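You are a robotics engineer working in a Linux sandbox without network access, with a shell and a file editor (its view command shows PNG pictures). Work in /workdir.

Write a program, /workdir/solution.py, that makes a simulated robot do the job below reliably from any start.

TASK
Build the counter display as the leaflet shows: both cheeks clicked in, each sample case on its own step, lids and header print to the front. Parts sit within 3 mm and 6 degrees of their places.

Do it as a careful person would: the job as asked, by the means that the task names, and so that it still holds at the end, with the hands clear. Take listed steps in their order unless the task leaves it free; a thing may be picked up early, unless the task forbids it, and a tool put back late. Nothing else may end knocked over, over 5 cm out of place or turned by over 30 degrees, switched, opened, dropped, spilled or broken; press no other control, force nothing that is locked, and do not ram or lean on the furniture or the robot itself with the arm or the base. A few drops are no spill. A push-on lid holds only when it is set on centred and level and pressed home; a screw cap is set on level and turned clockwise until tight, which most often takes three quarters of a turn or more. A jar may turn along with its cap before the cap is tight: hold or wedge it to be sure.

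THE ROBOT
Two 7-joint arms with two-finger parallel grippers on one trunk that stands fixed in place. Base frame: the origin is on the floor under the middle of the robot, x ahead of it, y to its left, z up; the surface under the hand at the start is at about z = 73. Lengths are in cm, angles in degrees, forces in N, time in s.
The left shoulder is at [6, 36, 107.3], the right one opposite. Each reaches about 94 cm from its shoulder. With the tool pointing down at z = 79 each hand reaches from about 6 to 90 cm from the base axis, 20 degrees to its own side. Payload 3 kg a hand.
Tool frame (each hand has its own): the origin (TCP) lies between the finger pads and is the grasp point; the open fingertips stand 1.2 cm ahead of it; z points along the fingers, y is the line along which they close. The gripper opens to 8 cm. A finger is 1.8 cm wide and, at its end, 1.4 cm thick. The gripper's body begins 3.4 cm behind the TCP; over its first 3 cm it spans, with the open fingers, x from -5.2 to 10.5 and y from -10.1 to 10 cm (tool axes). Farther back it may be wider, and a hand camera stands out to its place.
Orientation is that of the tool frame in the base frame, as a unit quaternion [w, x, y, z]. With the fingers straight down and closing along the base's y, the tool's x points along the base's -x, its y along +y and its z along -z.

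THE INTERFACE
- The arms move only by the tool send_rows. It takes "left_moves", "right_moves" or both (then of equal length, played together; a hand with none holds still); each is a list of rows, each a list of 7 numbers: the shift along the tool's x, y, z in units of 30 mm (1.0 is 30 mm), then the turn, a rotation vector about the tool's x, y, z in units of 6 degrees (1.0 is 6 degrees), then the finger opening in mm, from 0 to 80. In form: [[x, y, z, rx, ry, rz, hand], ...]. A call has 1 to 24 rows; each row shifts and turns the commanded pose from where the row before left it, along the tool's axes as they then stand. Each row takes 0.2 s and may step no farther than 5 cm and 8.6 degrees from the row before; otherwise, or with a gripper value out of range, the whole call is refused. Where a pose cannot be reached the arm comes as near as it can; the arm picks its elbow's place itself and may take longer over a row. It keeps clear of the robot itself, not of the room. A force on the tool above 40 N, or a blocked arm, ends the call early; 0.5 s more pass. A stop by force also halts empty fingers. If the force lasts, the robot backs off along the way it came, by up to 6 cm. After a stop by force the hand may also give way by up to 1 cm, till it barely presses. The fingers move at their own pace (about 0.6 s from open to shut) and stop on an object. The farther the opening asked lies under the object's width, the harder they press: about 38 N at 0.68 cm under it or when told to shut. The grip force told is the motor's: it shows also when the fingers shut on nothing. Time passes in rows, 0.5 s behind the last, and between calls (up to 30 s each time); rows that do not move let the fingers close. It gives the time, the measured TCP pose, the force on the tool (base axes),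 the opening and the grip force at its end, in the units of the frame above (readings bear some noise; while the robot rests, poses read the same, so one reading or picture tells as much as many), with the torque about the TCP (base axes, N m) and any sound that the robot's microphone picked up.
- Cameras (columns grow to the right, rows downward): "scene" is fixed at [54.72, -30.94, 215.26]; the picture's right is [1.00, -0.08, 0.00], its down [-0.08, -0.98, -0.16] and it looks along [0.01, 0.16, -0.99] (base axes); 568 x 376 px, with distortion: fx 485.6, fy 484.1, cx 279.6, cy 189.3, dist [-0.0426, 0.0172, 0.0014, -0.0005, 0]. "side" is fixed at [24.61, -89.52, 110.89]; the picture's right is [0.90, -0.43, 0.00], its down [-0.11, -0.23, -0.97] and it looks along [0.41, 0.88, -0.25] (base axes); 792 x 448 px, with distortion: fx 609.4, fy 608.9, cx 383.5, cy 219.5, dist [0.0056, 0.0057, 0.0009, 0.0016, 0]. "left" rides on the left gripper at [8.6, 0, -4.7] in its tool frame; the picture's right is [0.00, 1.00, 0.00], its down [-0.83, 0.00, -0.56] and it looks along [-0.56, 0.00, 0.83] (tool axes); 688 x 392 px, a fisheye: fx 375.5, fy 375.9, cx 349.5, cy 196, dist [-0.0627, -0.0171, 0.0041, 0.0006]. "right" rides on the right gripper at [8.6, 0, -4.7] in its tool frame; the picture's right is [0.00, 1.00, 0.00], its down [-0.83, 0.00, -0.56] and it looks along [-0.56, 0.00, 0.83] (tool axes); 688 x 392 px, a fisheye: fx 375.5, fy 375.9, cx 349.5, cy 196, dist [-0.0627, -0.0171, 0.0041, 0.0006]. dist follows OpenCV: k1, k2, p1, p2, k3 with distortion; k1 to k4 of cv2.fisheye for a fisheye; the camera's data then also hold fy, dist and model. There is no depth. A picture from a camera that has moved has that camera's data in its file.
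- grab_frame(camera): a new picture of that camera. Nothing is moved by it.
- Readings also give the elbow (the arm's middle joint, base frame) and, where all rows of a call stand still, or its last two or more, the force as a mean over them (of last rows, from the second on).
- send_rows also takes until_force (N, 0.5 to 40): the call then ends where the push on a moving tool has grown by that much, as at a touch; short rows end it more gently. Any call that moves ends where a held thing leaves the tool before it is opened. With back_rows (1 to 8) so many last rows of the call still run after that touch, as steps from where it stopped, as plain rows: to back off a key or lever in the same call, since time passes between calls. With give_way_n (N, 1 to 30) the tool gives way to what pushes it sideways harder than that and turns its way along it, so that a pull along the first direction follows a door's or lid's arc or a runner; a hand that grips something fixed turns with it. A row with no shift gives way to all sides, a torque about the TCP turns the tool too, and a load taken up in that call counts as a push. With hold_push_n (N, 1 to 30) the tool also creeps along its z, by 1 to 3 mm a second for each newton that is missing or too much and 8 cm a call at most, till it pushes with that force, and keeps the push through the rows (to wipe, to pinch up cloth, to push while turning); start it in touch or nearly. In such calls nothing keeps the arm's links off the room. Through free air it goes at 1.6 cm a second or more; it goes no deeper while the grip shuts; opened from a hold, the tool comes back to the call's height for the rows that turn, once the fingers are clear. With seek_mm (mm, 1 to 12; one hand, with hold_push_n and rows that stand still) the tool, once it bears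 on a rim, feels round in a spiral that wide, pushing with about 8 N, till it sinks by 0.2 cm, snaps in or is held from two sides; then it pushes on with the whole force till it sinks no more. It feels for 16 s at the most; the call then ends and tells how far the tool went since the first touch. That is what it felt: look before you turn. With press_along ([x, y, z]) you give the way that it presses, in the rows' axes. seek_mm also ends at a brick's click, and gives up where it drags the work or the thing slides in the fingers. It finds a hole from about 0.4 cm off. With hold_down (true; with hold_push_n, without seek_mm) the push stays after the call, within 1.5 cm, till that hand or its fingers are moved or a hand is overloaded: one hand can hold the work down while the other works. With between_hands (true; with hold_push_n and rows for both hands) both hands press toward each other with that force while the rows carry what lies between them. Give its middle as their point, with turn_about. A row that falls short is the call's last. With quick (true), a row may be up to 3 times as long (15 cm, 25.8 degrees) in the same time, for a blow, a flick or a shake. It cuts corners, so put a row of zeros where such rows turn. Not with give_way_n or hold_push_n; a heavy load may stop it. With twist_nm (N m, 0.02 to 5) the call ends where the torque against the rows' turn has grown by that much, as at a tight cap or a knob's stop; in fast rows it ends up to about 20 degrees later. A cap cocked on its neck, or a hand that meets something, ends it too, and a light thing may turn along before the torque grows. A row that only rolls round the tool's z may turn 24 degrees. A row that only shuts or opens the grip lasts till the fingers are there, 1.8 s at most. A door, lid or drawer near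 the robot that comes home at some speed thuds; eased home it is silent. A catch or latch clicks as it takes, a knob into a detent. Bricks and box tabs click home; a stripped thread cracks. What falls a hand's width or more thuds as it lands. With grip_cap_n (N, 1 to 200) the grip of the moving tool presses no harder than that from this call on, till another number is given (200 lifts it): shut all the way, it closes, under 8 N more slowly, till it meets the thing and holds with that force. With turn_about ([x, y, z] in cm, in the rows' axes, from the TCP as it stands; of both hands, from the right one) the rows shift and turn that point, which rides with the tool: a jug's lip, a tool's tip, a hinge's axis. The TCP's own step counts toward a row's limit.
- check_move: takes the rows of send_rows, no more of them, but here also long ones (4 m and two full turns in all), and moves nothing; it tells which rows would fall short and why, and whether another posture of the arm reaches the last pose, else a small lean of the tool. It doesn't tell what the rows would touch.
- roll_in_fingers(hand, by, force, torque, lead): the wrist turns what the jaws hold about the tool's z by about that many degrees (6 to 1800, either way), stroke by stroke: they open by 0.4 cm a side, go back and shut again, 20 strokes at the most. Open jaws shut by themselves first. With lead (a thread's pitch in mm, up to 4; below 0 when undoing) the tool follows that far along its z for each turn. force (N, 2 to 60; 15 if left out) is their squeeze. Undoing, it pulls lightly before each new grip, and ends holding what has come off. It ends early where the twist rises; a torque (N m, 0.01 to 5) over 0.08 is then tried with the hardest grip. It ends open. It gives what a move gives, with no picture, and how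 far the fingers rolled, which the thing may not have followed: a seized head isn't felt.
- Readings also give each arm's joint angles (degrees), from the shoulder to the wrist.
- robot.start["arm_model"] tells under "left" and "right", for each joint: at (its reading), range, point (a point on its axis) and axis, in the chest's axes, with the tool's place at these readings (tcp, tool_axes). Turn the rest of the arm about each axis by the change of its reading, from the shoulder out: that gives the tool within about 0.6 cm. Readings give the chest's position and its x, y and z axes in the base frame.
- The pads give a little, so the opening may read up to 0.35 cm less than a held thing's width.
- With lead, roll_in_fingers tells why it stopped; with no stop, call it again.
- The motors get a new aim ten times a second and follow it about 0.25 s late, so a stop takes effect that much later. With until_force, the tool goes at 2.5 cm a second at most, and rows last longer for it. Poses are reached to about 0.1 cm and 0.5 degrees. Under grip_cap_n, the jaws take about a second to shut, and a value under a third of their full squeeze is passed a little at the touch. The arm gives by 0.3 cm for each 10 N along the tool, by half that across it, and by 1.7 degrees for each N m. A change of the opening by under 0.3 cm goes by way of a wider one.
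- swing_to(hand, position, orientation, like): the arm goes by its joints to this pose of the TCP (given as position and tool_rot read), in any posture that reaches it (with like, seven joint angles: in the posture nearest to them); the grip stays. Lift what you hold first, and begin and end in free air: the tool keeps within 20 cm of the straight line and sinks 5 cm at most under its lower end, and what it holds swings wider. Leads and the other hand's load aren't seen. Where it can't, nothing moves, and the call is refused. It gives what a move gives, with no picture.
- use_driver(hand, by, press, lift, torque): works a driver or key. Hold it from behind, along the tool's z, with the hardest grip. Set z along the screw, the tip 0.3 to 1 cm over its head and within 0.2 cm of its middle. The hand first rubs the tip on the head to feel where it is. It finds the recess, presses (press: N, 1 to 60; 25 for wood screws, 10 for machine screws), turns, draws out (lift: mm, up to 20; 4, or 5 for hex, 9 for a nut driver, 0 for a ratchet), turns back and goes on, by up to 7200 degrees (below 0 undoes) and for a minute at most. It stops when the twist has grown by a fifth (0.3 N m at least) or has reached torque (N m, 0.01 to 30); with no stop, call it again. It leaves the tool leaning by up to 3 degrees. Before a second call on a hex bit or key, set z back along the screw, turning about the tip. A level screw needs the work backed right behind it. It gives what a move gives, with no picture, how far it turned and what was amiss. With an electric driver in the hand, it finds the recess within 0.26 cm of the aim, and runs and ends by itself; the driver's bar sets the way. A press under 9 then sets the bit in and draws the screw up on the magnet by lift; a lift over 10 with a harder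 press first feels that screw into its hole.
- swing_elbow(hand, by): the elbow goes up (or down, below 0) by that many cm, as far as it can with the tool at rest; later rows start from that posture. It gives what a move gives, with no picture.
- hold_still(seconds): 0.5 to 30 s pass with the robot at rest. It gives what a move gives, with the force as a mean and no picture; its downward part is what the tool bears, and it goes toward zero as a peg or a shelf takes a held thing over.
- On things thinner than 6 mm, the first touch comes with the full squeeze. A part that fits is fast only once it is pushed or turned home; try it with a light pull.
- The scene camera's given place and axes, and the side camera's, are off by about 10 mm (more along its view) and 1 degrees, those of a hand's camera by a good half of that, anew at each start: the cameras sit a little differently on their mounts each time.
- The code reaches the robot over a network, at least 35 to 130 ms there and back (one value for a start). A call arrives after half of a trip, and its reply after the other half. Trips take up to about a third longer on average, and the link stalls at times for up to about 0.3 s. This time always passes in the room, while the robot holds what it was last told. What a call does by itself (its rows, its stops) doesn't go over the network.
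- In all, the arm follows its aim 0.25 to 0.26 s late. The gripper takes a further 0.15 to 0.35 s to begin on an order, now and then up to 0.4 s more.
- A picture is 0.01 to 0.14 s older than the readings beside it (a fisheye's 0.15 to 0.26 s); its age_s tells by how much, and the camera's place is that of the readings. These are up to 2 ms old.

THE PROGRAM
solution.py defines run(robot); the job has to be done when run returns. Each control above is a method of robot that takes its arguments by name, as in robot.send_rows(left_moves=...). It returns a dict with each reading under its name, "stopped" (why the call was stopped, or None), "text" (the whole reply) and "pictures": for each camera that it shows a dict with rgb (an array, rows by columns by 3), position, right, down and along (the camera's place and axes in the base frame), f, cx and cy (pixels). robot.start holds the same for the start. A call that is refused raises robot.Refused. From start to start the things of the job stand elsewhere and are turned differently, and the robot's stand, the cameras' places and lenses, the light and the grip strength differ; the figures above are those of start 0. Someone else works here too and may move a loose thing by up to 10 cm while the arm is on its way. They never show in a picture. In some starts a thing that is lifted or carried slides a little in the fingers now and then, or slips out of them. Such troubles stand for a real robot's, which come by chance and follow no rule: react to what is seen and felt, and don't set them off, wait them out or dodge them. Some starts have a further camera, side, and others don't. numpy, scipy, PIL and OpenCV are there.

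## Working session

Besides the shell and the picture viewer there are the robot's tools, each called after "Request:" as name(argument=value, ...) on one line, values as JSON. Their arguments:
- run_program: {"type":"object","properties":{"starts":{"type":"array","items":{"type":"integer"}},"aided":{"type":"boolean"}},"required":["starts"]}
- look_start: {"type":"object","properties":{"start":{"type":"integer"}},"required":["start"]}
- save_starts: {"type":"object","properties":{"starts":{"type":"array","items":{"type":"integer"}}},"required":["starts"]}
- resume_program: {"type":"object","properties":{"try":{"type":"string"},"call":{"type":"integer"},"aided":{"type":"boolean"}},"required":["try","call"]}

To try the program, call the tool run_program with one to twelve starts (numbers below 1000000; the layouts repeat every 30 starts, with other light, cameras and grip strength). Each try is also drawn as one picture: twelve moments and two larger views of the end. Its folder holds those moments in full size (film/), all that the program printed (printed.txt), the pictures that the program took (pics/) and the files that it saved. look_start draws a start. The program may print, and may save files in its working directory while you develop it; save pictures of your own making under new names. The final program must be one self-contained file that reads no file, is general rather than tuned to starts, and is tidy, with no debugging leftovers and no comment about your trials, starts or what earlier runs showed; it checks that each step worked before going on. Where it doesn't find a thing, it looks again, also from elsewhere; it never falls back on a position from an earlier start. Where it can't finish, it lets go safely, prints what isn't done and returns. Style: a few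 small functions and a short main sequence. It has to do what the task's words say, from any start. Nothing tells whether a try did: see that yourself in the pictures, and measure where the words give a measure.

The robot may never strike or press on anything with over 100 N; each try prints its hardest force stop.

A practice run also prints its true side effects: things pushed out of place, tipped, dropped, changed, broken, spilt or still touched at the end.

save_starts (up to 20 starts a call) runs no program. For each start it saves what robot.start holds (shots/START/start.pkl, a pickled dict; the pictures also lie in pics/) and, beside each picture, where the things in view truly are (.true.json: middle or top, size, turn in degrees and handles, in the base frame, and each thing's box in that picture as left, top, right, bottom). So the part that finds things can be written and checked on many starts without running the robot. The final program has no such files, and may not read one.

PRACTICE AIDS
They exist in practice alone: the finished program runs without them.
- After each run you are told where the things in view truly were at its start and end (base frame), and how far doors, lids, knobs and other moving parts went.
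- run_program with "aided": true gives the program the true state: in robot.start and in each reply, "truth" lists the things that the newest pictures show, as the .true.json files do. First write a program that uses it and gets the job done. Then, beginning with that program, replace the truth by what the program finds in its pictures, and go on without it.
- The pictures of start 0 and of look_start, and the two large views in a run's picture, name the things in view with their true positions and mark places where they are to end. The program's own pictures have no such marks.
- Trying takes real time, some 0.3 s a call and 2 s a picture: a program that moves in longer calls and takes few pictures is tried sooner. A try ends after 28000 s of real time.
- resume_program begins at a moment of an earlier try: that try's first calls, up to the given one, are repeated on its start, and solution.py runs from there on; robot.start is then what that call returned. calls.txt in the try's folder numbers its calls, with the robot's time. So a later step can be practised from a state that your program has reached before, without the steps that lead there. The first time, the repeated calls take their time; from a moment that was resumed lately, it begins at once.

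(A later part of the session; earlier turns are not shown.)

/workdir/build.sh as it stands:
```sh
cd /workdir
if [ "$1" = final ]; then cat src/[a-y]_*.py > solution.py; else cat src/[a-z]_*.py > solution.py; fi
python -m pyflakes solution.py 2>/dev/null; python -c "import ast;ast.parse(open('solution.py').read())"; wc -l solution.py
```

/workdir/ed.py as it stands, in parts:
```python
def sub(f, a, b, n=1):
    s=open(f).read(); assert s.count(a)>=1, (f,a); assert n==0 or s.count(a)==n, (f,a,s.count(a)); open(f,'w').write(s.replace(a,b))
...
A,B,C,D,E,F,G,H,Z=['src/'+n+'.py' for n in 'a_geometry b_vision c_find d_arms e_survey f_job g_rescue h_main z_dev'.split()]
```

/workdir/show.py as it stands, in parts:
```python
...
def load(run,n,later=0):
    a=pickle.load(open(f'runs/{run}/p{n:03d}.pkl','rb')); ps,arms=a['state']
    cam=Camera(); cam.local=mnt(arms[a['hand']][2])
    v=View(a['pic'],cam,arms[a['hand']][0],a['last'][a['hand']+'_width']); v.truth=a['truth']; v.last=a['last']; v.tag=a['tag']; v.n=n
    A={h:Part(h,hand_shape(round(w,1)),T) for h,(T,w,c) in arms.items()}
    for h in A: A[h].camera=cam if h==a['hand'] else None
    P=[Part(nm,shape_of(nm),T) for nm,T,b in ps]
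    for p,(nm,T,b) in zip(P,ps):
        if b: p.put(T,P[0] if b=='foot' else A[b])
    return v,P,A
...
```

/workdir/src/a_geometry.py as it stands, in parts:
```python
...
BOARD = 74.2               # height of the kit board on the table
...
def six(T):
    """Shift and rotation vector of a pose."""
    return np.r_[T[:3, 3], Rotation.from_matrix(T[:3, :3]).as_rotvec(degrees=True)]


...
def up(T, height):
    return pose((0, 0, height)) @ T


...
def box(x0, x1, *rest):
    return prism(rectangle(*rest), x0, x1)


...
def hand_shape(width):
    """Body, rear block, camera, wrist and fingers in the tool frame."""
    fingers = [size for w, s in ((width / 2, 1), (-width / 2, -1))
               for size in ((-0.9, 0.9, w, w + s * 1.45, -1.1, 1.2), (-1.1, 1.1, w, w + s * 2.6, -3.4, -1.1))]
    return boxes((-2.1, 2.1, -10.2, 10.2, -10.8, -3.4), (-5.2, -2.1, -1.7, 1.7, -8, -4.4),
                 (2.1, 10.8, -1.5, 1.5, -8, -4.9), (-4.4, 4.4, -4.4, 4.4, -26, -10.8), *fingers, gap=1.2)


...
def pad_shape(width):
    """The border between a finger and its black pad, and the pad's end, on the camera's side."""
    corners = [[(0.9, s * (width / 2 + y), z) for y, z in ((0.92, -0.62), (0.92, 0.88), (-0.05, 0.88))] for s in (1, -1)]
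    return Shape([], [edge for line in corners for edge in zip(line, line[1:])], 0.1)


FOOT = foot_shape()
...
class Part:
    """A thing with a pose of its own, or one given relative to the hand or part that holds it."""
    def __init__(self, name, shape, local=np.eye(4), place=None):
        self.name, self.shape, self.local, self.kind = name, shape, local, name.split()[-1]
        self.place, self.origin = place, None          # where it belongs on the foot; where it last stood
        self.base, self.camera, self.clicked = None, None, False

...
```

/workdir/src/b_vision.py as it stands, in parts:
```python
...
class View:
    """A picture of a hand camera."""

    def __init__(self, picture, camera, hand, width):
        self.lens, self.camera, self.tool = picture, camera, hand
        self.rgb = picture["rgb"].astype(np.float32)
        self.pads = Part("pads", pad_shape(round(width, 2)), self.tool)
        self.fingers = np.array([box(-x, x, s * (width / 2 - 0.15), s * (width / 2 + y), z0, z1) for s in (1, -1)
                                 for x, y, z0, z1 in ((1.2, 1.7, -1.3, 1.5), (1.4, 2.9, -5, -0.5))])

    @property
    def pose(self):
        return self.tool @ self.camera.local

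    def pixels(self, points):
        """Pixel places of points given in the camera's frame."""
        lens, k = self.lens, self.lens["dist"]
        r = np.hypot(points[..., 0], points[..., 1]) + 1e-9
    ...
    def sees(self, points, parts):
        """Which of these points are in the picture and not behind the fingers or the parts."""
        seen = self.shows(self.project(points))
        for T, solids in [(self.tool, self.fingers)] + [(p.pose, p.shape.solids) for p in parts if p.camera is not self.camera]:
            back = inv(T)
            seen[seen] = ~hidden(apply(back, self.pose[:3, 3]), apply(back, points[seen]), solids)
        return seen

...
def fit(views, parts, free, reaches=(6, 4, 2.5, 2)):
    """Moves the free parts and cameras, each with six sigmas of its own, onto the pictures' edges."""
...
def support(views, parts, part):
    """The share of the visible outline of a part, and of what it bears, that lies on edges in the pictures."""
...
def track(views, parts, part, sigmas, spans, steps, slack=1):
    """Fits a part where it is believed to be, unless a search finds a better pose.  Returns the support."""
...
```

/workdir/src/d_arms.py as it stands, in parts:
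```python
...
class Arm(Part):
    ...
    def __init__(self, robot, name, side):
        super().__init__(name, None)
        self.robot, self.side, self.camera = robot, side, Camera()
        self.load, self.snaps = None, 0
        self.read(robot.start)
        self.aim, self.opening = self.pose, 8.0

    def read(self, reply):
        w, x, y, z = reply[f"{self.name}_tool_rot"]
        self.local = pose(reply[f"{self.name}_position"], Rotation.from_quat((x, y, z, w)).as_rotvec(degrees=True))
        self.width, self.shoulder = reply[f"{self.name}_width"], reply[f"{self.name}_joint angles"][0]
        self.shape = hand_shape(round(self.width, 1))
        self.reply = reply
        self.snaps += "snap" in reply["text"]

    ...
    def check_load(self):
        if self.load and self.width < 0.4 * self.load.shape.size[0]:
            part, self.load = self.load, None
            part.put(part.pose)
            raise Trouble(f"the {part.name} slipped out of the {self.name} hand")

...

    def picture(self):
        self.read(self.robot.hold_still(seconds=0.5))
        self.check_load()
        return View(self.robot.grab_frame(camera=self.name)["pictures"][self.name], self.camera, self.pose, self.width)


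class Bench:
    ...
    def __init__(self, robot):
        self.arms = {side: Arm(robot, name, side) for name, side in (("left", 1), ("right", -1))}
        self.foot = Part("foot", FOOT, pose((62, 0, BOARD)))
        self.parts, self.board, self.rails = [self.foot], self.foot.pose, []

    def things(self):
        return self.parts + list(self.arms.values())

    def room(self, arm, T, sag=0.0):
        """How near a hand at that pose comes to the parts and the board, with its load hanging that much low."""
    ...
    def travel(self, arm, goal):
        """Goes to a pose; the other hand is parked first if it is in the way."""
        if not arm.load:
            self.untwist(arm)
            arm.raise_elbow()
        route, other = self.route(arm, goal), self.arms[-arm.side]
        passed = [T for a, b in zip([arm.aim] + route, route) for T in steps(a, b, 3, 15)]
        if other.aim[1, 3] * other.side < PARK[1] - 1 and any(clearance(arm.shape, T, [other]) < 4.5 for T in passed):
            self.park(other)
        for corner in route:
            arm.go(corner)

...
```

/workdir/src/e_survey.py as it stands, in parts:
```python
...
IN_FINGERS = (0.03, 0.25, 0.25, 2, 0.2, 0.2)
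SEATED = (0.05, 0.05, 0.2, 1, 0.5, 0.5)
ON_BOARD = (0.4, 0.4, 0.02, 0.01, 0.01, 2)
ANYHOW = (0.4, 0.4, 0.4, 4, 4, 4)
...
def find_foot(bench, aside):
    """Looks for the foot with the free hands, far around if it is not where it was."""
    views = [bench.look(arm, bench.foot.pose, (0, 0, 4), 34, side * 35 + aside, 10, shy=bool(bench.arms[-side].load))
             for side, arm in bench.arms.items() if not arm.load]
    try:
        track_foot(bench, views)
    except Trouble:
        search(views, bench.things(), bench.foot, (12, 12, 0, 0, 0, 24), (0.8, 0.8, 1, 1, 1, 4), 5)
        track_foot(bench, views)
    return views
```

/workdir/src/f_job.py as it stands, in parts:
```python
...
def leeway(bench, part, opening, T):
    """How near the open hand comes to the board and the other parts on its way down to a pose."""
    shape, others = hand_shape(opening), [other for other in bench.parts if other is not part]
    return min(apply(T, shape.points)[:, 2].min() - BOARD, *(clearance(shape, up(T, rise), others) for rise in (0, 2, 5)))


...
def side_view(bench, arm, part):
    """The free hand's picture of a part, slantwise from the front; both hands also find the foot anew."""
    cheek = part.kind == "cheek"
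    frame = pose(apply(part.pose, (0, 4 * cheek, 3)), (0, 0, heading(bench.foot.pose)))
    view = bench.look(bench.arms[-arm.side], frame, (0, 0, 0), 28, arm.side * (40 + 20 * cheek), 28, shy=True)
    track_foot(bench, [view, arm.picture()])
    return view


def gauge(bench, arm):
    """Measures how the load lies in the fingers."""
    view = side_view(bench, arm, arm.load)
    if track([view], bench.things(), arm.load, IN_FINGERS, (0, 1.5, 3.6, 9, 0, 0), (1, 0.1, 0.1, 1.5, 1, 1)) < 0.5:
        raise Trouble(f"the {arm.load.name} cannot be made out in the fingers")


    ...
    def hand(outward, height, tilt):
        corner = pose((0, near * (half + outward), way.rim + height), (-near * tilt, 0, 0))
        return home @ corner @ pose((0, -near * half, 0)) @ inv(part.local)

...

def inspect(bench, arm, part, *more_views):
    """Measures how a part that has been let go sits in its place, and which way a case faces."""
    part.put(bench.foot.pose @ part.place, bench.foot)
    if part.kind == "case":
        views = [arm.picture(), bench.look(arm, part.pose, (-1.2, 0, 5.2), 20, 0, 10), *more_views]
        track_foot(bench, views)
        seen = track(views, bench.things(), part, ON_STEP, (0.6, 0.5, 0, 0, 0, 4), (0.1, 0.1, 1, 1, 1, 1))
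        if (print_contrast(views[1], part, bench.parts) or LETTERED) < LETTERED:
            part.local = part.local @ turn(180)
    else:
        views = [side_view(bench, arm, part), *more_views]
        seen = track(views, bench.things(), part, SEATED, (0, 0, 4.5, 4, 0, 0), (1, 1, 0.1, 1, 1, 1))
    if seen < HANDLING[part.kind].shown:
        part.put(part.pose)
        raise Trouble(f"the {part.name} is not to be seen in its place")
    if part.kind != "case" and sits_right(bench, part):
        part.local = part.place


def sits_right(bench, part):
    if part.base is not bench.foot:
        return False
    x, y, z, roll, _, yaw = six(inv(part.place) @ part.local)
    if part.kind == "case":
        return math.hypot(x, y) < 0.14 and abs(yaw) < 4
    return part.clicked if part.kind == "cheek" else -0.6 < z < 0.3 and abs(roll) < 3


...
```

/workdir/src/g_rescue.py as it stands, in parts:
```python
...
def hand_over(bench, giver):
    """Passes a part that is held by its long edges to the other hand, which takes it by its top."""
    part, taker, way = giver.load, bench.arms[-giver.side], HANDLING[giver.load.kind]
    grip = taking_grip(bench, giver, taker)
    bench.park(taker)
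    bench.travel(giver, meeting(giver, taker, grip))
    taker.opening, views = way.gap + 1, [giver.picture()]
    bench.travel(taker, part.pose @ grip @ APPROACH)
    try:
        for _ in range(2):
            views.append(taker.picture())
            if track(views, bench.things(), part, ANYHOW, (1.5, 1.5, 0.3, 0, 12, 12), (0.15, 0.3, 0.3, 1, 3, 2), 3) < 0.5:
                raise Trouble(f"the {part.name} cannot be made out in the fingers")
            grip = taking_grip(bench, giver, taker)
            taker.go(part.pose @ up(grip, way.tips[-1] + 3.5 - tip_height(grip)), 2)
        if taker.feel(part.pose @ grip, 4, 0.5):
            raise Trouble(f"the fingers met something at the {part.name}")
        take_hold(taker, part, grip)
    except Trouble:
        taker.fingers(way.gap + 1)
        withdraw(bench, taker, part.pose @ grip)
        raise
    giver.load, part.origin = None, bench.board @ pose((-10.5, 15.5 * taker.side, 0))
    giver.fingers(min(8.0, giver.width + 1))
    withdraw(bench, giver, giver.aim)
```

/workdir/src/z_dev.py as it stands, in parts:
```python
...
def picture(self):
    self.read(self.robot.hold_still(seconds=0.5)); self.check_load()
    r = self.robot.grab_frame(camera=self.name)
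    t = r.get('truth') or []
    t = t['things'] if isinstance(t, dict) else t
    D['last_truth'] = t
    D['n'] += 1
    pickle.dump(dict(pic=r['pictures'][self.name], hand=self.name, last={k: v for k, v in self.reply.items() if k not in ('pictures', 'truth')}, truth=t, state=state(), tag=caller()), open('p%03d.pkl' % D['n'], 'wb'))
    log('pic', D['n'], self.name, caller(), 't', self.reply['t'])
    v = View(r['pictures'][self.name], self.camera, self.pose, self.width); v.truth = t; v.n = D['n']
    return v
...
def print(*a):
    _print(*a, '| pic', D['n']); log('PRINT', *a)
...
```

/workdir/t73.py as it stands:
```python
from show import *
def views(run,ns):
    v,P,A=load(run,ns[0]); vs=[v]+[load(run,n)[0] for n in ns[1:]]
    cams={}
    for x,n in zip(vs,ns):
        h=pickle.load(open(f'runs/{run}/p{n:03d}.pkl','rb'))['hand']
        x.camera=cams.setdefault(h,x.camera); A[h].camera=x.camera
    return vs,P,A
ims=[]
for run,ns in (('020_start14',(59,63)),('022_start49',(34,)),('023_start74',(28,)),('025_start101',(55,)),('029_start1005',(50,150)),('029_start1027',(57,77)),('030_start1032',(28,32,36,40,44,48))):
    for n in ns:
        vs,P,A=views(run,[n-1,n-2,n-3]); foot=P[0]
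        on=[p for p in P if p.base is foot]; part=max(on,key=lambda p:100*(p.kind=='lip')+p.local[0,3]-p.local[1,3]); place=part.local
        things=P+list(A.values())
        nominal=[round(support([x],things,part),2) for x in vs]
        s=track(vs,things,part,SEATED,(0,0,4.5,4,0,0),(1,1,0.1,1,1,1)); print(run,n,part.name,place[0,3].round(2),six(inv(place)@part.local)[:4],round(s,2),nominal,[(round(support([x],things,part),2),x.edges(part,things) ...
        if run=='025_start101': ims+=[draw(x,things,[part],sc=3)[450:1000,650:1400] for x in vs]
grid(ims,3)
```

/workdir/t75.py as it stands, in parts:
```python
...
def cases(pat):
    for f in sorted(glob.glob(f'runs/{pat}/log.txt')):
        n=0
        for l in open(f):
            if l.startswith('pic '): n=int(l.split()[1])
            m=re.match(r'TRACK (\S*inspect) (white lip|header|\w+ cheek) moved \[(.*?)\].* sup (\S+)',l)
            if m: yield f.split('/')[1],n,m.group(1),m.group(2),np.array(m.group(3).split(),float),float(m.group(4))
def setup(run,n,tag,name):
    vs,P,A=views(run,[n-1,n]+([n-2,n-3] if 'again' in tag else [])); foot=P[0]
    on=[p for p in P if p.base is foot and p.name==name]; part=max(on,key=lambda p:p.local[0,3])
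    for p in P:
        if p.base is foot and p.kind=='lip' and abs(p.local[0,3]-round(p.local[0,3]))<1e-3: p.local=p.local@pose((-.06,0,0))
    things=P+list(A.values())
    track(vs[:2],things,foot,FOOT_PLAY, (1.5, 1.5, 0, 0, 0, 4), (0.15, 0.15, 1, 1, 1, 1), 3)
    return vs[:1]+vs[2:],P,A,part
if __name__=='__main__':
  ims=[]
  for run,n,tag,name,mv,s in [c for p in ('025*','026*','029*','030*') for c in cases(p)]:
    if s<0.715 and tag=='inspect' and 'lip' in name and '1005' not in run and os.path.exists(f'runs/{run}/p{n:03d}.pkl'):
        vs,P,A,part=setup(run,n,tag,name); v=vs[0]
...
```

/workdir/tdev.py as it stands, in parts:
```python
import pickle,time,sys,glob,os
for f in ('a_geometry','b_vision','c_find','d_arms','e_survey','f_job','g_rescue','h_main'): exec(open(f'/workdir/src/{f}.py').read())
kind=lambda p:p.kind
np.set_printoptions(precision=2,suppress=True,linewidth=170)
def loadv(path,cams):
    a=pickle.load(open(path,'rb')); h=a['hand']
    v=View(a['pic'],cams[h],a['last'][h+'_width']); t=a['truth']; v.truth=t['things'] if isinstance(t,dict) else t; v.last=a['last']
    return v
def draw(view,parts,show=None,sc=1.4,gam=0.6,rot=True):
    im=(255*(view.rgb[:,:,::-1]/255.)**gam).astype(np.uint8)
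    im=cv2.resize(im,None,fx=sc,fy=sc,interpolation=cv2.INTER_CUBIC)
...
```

View /workdir/v/a.png

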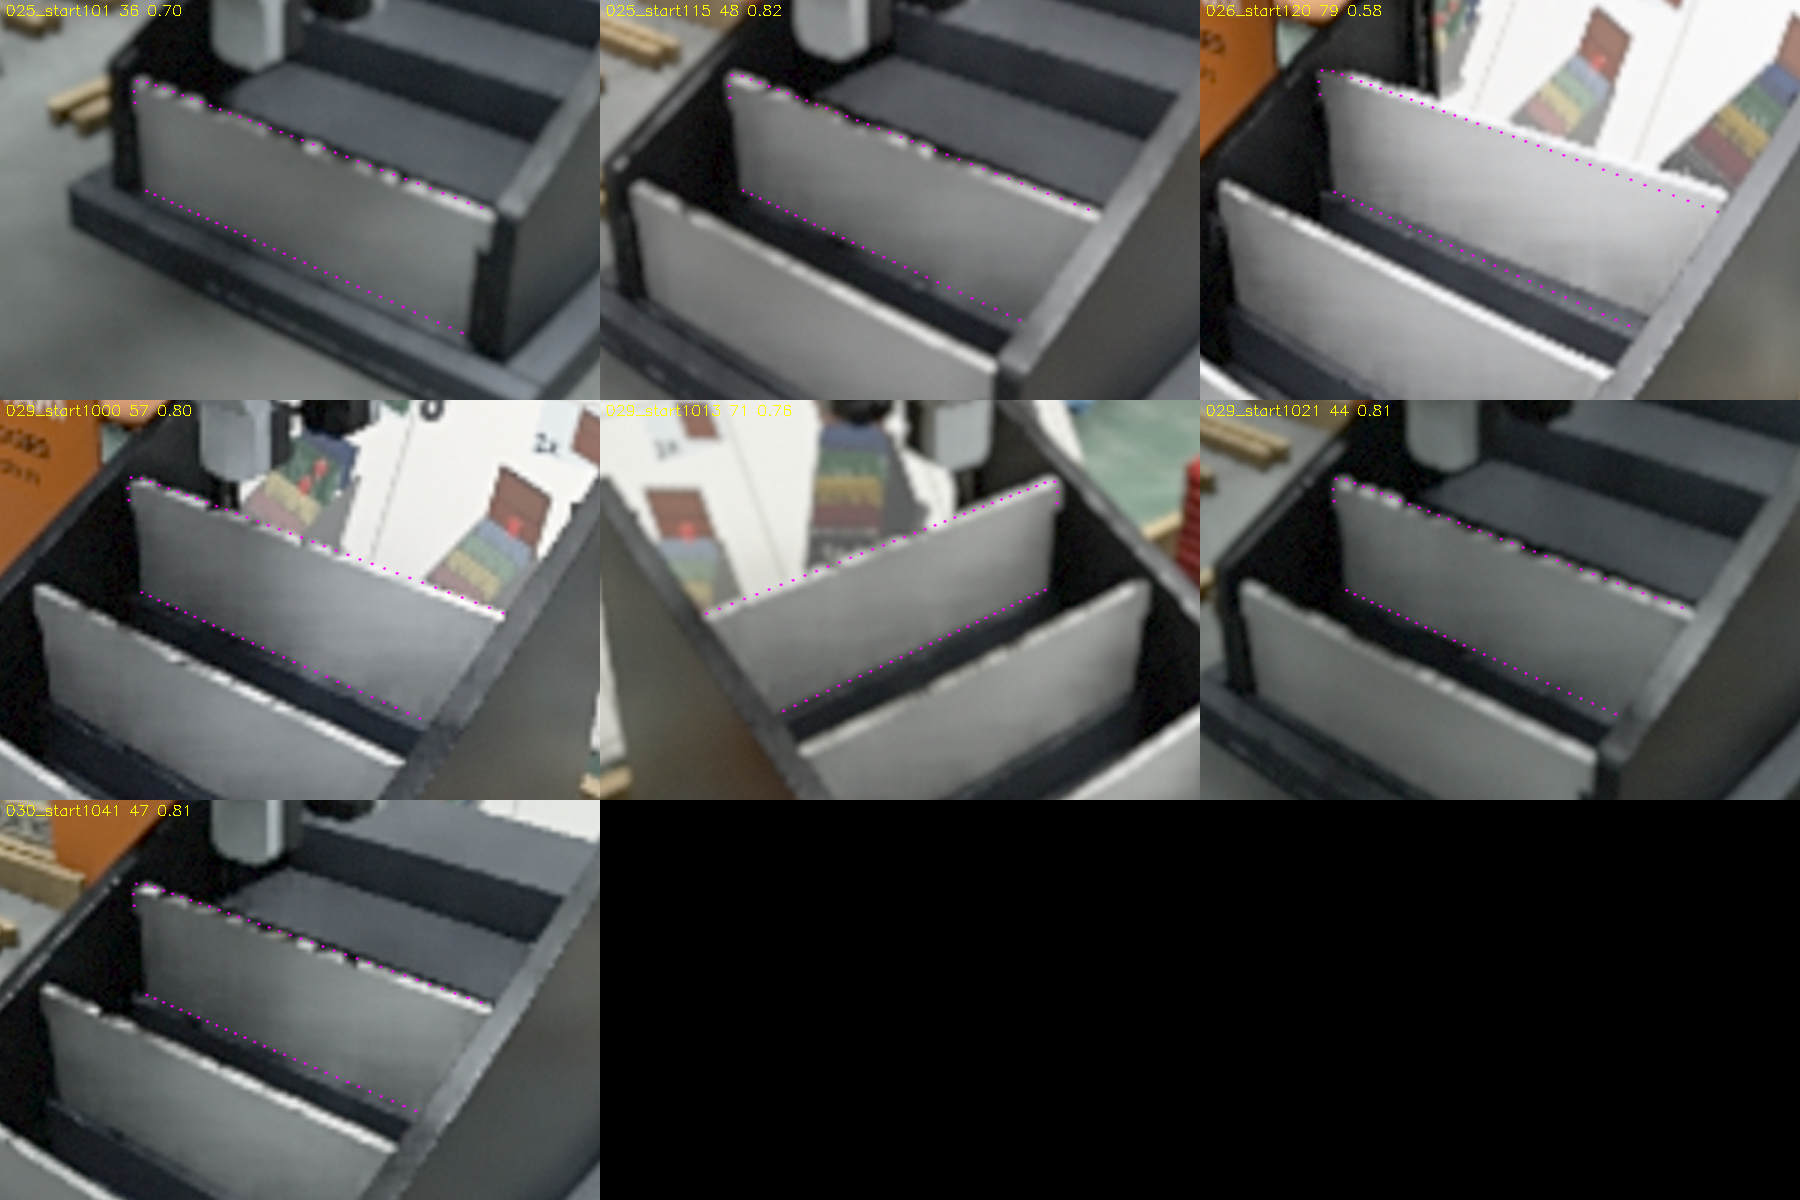

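```bash
cd /workdir && export OMP_NUM_THREADS=1; cat ed.py; mkdir -p old/src031 && cp src/* old/src031/; python - <<'E'
from ed import *
sub(A,"self.base, self.camera, self.clicked = None, None, False","self.base, self.clicked = None, False")
sub(B,'''    """A picture of a hand camera."""

    def __init__(self, picture, camera, hand, width):
        self.lens, self.camera, self.tool = picture, camera, hand
        self.rgb = picture["rgb"].astype(np.float32)
        self.pads = Part("pads", pad_shape(round(width, 2)), self.tool)
        self.fingers = np.array([box(-x, x, s * (width / 2 - 0.15), s * (width / 2 + y), z0, z1) for s in (1, -1)
                                 for x, y, z0, z1 in ((1.2, 1.7, -1.3, 1.5), (1.4, 2.9, -5, -0.5))])
''','''    """A picture of a hand's camera; its own fingers and the other hand cover parts of it."""

    def __init__(self, picture, hand, other):
        self.lens, self.camera, self.tool = picture, hand.camera, hand.pose
        self.rgb = picture["rgb"].astype(np.float32)
        self.pads = Part("pads", pad_shape(round(hand.width, 2)), self.tool)
        fingers = [box(-x, x, s * (hand.width / 2 - 0.15), s * (hand.width / 2 + y), z0, z1) for s in (1, -1)
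                   for x, y, z0, z1 in ((1.2, 1.7, -1.3, 1.5), (1.4, 2.9, -5, -0.5))]
        self.covers = [(hand.pose, np.array(fingers)), (other.pose, other.shape.solids)]
''')
sub(B,"not behind the fingers or the parts","not behind the hands or the parts")
sub(B,"[(self.tool, self.fingers)] + [(p.pose, p.shape.solids) for p in parts if p.camera is not self.camera]:","self.covers + [(part.pose, part.shape.solids) for part in parts]:")
sub(D,'''    def picture(self):
        self.read(self.robot.hold_still(seconds=0.5))
        self.check_load()
        return View(self.robot.grab_frame(camera=self.name)["pictures"][self.name], self.camera, self.pose, self.width)
''','''    def picture(self):
        self.read(self.robot.hold_still(seconds=0.5))
        self.check_load()
        return View(self.robot.grab_frame(camera=self.name)["pictures"][self.name], self, self.other)
''')
sub(D,"self.load, self.snaps = None, 0","self.other, self.load, self.snaps = None, None, 0")
sub(D,'''        self.foot = Part("foot", FOOT, pose((62, 0, BOARD)))''','''        self.arms[1].other, self.arms[-1].other = self.arms[-1], self.arms[1]
        self.foot = Part("foot", FOOT, pose((62, 0, BOARD)))''')
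sub(D,'''    def things(self):
        return self.parts + list(self.arms.values())

''','')
import re
for f in (D,E,F,G,H):
    s=open(f).read()
    s=s.replace('bench.things()','bench.parts').replace('self.arms[-arm.side]','arm.other').replace('bench.arms[-arm.side]','arm.other').replace('bench.arms[-giver.side]','giver.other').replace('bench.arms[-side].load','arm.other.load')
    open(f,'w').write(s)
sub(Z,"View(r['pictures'][self.name], self.camera, self.pose, self.width)","View(r['pictures'][self.name], self, self.other)")
s=open('show.py').read()
a=s.index("    v=View("); b=s.index("    P=[")
s=s[:a]+'''    A={h:Part(h,hand_shape(round(w,1)),T) for h,(T,w,c) in arms.items()}
    for h in A: A[h].camera=cam if h==a['hand'] else None; A[h].width=arms[h][1]
    v=View(a['pic'],A[a['hand']],A['left' if a['hand']=='right' else 'right']); v.truth=a['truth']; v.last=a['last']; v.tag=a['tag']; v.n=n
'''+s[b:]
open('show.py','w').write(s)
E
grep -n "arms\[-" src/*.py
cat > t76.py <<'E'
exec(open('t75.py').read().split("if __name__")[0].replace("things=P+list(A.values())","things=P"))
R=[]
for run,n,tag,name,mv,s in [c for p in sys.argv[2:] for c in cases(p)]:
    if not os.path.exists(f'runs/{run}/p{n:03d}.pkl'): continue
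    try: vs,P,A,part=setup(run,n,tag,name)
    except Exception as e: print(run,n,e); continue
    place=part.local; nom=support(vs,P,part)
    fit(vs,P,{part:(0.05,0.05,0.05,0.1,0.5,0.5)},(2,2)); near=support(vs,P,part); part.local=place
    t=track(vs,P,part,SEATED,(0,0,4.5,4,0,0),(1,1,0.1,1,1,1))
    R.append((run,n,tag,name,nom,near,t,six(inv(place)@part.local)[2:4]))
pickle.dump(R,open(sys.argv[1],'wb'))
E
(python t76.py /tmp/a.pkl '020_start14' '022_start49' '023_start74' '025*' '026*' & python t76.py /tmp/b.pkl '029*' '030*'; wait); python - <<'E'
import pickle,numpy as np
np.set_printoptions(precision=2,suppress=True)
R=pickle.load(open('/tmp/a.pkl','rb'))+pickle.load(open('/tmp/b.pkl','rb')); print(len(R))
for r in sorted(R,key=lambda r:r[5])[:48]: print(*r[:4],'%.2f %.2f %.2f'%r[4:7],r[7])
E
```

```text
def sub(f, a, b, n=1):
    s=open(f).read(); assert s.count(a)>=1, (f,a); assert n==0 or s.count(a)==n, (f,a,s.count(a)); open(f,'w').write(s.replace(a,b))
def swap(f, start, end, text):
    s=open(f).read(); a=s.index(start); b=s.index(end,a+1) if end else len(s); open(f,'w').write(s[:a]+text+s[b:])
A,B,C,D,E,F,G,H,Z=['src/'+n+'.py' for n in 'a_geometry b_vision c_find d_arms e_survey f_job g_rescue h_main z_dev'.split()]
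src/d_arms.py:110:        self.arms[1].other, self.arms[-1].other = self.arms[-1], self.arms[1]
src/e_survey.py:74:    bench.park(bench.arms[-1])
src/e_survey.py:126:    views = tour(bench, bench.arms[-1], SIDE_LOOKS, aside)
357
030_start1032 40 look_again/inspect right cheek 0.17 0.17 0.30 [0.31 0.01]
029_start1027 53 inspect white lip 0.18 0.18 0.88 [ 2.7  -4.53]
029_start1027 73 inspect white lip 0.18 0.18 0.81 [3.31 4.93]
029_start1005 46 inspect white lip 0.19 0.18 0.77 [ 2.78 -4.73]
020_start14 63 look_again/inspect white lip 0.21 0.20 0.22 [-0.16 -0.11]
030_start1032 48 look_again/inspect right cheek 0.19 0.23 0.36 [0.95 0.24]
030_start1032 44 look_again/inspect right cheek 0.17 0.24 0.37 [ 0.23 -0.21]
029_start1005 50 look_again/inspect white lip 0.26 0.27 0.91 [ 2.8  -4.86]
029_start1005 146 inspect white lip 0.25 0.28 0.64 [ 3.87 -0.16]
030_start1032 28 look_again/inspect right cheek 0.29 0.29 0.51 [-1.68  4.47]
030_start1032 32 look_again/inspect right cheek 0.30 0.30 0.47 [-1.64  4.83]
020_start14 55 inspect white lip 0.31 0.31 0.56 [-0.64 -0.07]
020_start14 59 look_again/inspect white lip 0.35 0.32 0.32 [-0.64 -0.05]
030_start1032 36 look_again/inspect right cheek 0.32 0.32 0.49 [-1.7   4.78]
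029_start1005 154 look_again/inspect white lip 0.32 0.32 0.70 [3.86 0.17]
029_start1005 166 look_again/inspect white lip 0.33 0.32 0.74 [ 3.85 -0.22]
029_start1005 150 look_again/inspect white lip 0.34 0.34 0.69 [ 3.87 -0.03]
029_start1027 85 look_again/inspect white lip 0.35 0.34 0.73 [-0.7  -4.27]
029_start1005 158 look_again/inspect white lip 0.32 0.34 0.73 [ 3.86 -0.  ]
029_start1005 162 look_again/inspect white lip 0.35 0.36 0.69 [3.85 0.01]
029_start1027 57 look_again/inspect white lip 0.39 0.37 0.43 [-2.38 -0.13]
023_start74 28 look_again/inspect right cheek 0.37 0.38 0.52 [-0.27  3.23]
029_start1027 77 look_again/inspect white lip 0.39 0.42 0.94 [3.32 5.27]
029_start1027 81 look_again/inspect white lip 0.43 0.43 0.64 [-0.73 -3.75]
029_start1005 121 inspect white lip 0.52 0.52 0.41 [ 3.43 -4.01]
026_start120 79 inspect white lip 0.58 0.58 0.83 [ 0.35 -2.18]
029_start1005 125 look_again/inspect white lip 0.56 0.58 0.58 [0.05 0.1 ]
029_start1013 119 inspect header 0.62 0.61 0.81 [-0.02 -0.46]
022_start49 95 inspect header 0.68 0.66 0.85 [-0.07 -0.52]
026_start122 244 inspect header 0.62 0.68 0.76 [0.1  0.12]
025_start101 36 inspect white lip 0.70 0.70 0.65 [-0.18  3.44]
025_start101 40 inspect white lip 0.63 0.70 0.72 [-0.12  1.97]
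022_start49 44 inspect white lip 0.73 0.72 0.59 [-0.07 -0.21]
026_start120 37 inspect white lip 0.78 0.73 0.63 [-0.13  1.77]
029_start1000 42 inspect white lip 0.75 0.74 0.73 [ 0.02 -0.02]
025_start101 55 look_again/inspect white lip 0.73 0.74 0.61 [-0.58  0.54]
029_start1005 116 inspect white lip 0.76 0.74 0.75 [-0.01  0.31]
029_start1021 39 inspect white lip 0.70 0.75 0.80 [ 0.06 -0.17]
025_start110 41 inspect white lip 0.75 0.75 0.76 [-0.02 -0.76]
025_start105 38 inspect white lip 0.53 0.76 0.75 [ 0.17 -1.22]
029_start1016 67 inspect white lip 0.82 0.76 0.75 [-0.1   1.93]
030_start1041 42 inspect white lip 0.72 0.76 0.76 [0.07 0.06]
026_start121 45 inspect white lip 0.80 0.77 0.79 [ 0.02 -0.09]
030_start1050 57 inspect white lip 0.82 0.77 0.78 [ 0.05 -0.14]
026_start125 39 inspect white lip 0.82 0.77 0.75 [ 0.03 -0.26]
025_start97 60 inspect white lip 0.72 0.77 0.77 [-0.26  0.71]
029_start1001 28 inspect right cheek 0.77 0.77 0.78 [-0.02  0.12]
023_start74 40 inspect white lip 0.79 0.77 0.76 [ 0.06 -0.25]
```

```bash
cd /workdir && export OMP_NUM_THREADS=1; cat > t77.py <<'E'
exec(open('t75.py').read().split("if __name")[0].replace("things=P+list(A.values())","things=P"))
R=pickle.load(open('/tmp/a.pkl','rb'))+pickle.load(open('/tmp/b.pkl','rb'))
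for r in sorted(R,key=lambda r:r[5])[:40]:
    vs,P,A,part=setup(*r[:4]); place=part.local; part.local=up(place,2.2)
    t=track(vs,P,part,SEATED,(0,0,2.3,6,0,0),(1,1,0.1,1,1,1))
    print(*r[:4],'%.2f | %.2f'%r[5:7],r[7],'| %.2f'%t,six(inv(place)@part.local)[2:4])
print([(r[0],r[1],round(r[5],2),round(r[6],2),r[7]) for r in R if r[5]>=.7 and r[7][0]+6.55*abs(np.radians(r[7][1]))>.25])
E
python t77.py
```

```text
030_start1032 40 look_again/inspect right cheek 0.17 | 0.30 [0.31 0.01] | 0.32 [ 0.42 -0.53]
029_start1027 53 inspect white lip 0.18 | 0.88 [ 2.7  -4.53] | 0.88 [ 2.7  -4.53]
029_start1027 73 inspect white lip 0.18 | 0.81 [3.31 4.93] | 0.82 [3.31 5.66]
029_start1005 46 inspect white lip 0.18 | 0.77 [ 2.78 -4.73] | 0.77 [ 2.78 -5.12]
020_start14 63 look_again/inspect white lip 0.20 | 0.22 [-0.16 -0.11] | 0.30 [2.09 0.63]
030_start1032 48 look_again/inspect right cheek 0.23 | 0.36 [0.95 0.24] | 0.40 [ 3.08 -0.01]
030_start1032 44 look_again/inspect right cheek 0.24 | 0.37 [ 0.23 -0.21] | 0.39 [ 0.25 -0.22]
029_start1005 50 look_again/inspect white lip 0.27 | 0.91 [ 2.8  -4.86] | 0.91 [ 2.83 -5.13]
029_start1005 146 inspect white lip 0.28 | 0.64 [ 3.87 -0.16] | 0.62 [3.76 1.52]
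030_start1032 28 look_again/inspect right cheek 0.29 | 0.51 [-1.68  4.47] | 0.31 [ 0.02 -4.81]
030_start1032 32 look_again/inspect right cheek 0.30 | 0.47 [-1.64  4.83] | 0.28 [ 0.03 -4.84]
020_start14 55 inspect white lip 0.31 | 0.56 [-0.64 -0.07] | 0.54 [3.45 0.  ]
020_start14 59 look_again/inspect white lip 0.32 | 0.32 [-0.64 -0.05] | 0.32 [ 1.02 -0.53]
030_start1032 36 look_again/inspect right cheek 0.32 | 0.49 [-1.7   4.78] | 0.30 [-0.03 -4.98]
029_start1005 154 look_again/inspect white lip 0.32 | 0.70 [3.86 0.17] | 0.70 [ 3.86 -0.03]
029_start1005 166 look_again/inspect white lip 0.32 | 0.74 [ 3.85 -0.22] | 0.74 [ 3.85 -0.22]
029_start1005 150 look_again/inspect white lip 0.34 | 0.69 [ 3.87 -0.03] | 0.69 [ 3.87 -0.03]
029_start1027 85 look_again/inspect white lip 0.34 | 0.73 [-0.7  -4.27] | 0.41 [0.03 6.07]
029_start1005 158 look_again/inspect white lip 0.34 | 0.73 [ 3.86 -0.  ] | 0.74 [ 3.86 -0.13]
029_start1005 162 look_again/inspect white lip 0.36 | 0.69 [3.85 0.01] | 0.69 [3.85 0.01]
029_start1027 57 look_again/inspect white lip 0.37 | 0.43 [-2.38 -0.13] | 0.57 [ 0.9  -6.22]
023_start74 28 look_again/inspect right cheek 0.38 | 0.52 [-0.27  3.23] | 0.45 [0.03 3.37]
029_start1027 77 look_again/inspect white lip 0.42 | 0.94 [3.32 5.27] | 0.94 [3.33 5.65]
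029_start1027 81 look_again/inspect white lip 0.43 | 0.64 [-0.73 -3.75] | 0.46 [-0.  5.]
029_start1005 121 inspect white lip 0.52 | 0.41 [ 3.43 -4.01] | 0.38 [ 3.43 -3.44]
026_start120 79 inspect white lip 0.58 | 0.83 [ 0.35 -2.18] | 0.83 [ 0.35 -2.18]
029_start1005 125 look_again/inspect white lip 0.58 | 0.58 [0.05 0.1 ] | 0.58 [ 0.09 -0.12]
029_start1013 119 inspect header 0.61 | 0.81 [-0.02 -0.46] | 0.73 [ 2.2  -0.61]
022_start49 95 inspect header 0.66 | 0.85 [-0.07 -0.52] | 0.60 [ 1.15 -1.22]
026_start122 244 inspect header 0.68 | 0.76 [0.1  0.12] | 0.71 [ 0.15 -0.61]
025_start101 36 inspect white lip 0.70 | 0.65 [-0.18  3.44] | 0.66 [ 0.2  -1.74]
025_start101 40 inspect white lip 0.70 | 0.72 [-0.12  1.97] | 0.70 [ 0.18 -2.14]
022_start49 44 inspect white lip 0.72 | 0.59 [-0.07 -0.21] | 0.59 [-0.07 -0.2 ]
026_start120 37 inspect white lip 0.73 | 0.63 [-0.13  1.77] | 0.71 [0.02 0.01]
029_start1000 42 inspect white lip 0.74 | 0.73 [ 0.02 -0.02] | 0.70 [0.03 0.32]
025_start101 55 look_again/inspect white lip 0.74 | 0.61 [-0.58  0.54] | 0.74 [0.08 0.09]
029_start1005 116 inspect white lip 0.74 | 0.75 [-0.01  0.31] | 0.68 [ 3.91 -0.04]
029_start1021 39 inspect white lip 0.75 | 0.80 [ 0.06 -0.17] | 0.81 [ 0.07 -0.18]
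025_start110 41 inspect white lip 0.75 | 0.76 [-0.02 -0.76] | 0.76 [-0.02 -0.76]
025_start105 38 inspect white lip 0.76 | 0.75 [ 0.17 -1.22] | 0.75 [ 0.17 -0.56]
[('025_start105', 38, 0.76, 0.75, array([ 0.17, -1.22]))]
```

```bash
cd /workdir && python - <<'E'
from ed import *
sub(F,'''        views = [side_view(bench, arm, part), *more_views]
        seen = track(views, bench.parts, part, SEATED, (0, 0, 4.5, 4, 0, 0), (1, 1, 0.1, 1, 1, 1))
''','''        seen = find_in_slots([side_view(bench, arm, part), *more_views], bench.parts, part)
''')
sub(F,'''def inspect(bench''','''def find_in_slots(views, parts, plate):
    """Fits a plate level in its place or, if it does not show there, stuck higher up.  Returns the support."""
    fit(views, parts, {plate: SEATED}, (2, 2))
    if support(views, parts, plate) < 0.7:
        plate.local = plate.place
        track(views, parts, plate, IN_SLOTS, (0, 0, 4.5, 5, 0, 0), (1, 1, 0.1, 1, 1, 1))
    return support(views, parts, plate) * (plate.local[2, 3] > plate.place[2, 3] - 0.5)


def inspect(bench''')
sub(F,"-0.6 < z < 0.3 and","z < 0.3 and")
sub(E,"SEATED = (0.05, 0.05, 0.2, 1, 0.5, 0.5)\n","SEATED = (0.05, 0.05, 0.05, 0.1, 0.5, 0.5)\nIN_SLOTS = (0.05, 0.05, 0.2, 1, 0.5, 0.5)\n")
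E
sh build.sh; awk 'length>128' src/[a-h]*.py; df -h /workdir | tail -1; du -sh runs
```

```text
1711 solution.py
/dev/vda        252G   12G   70G  15% /
11G	runs
```

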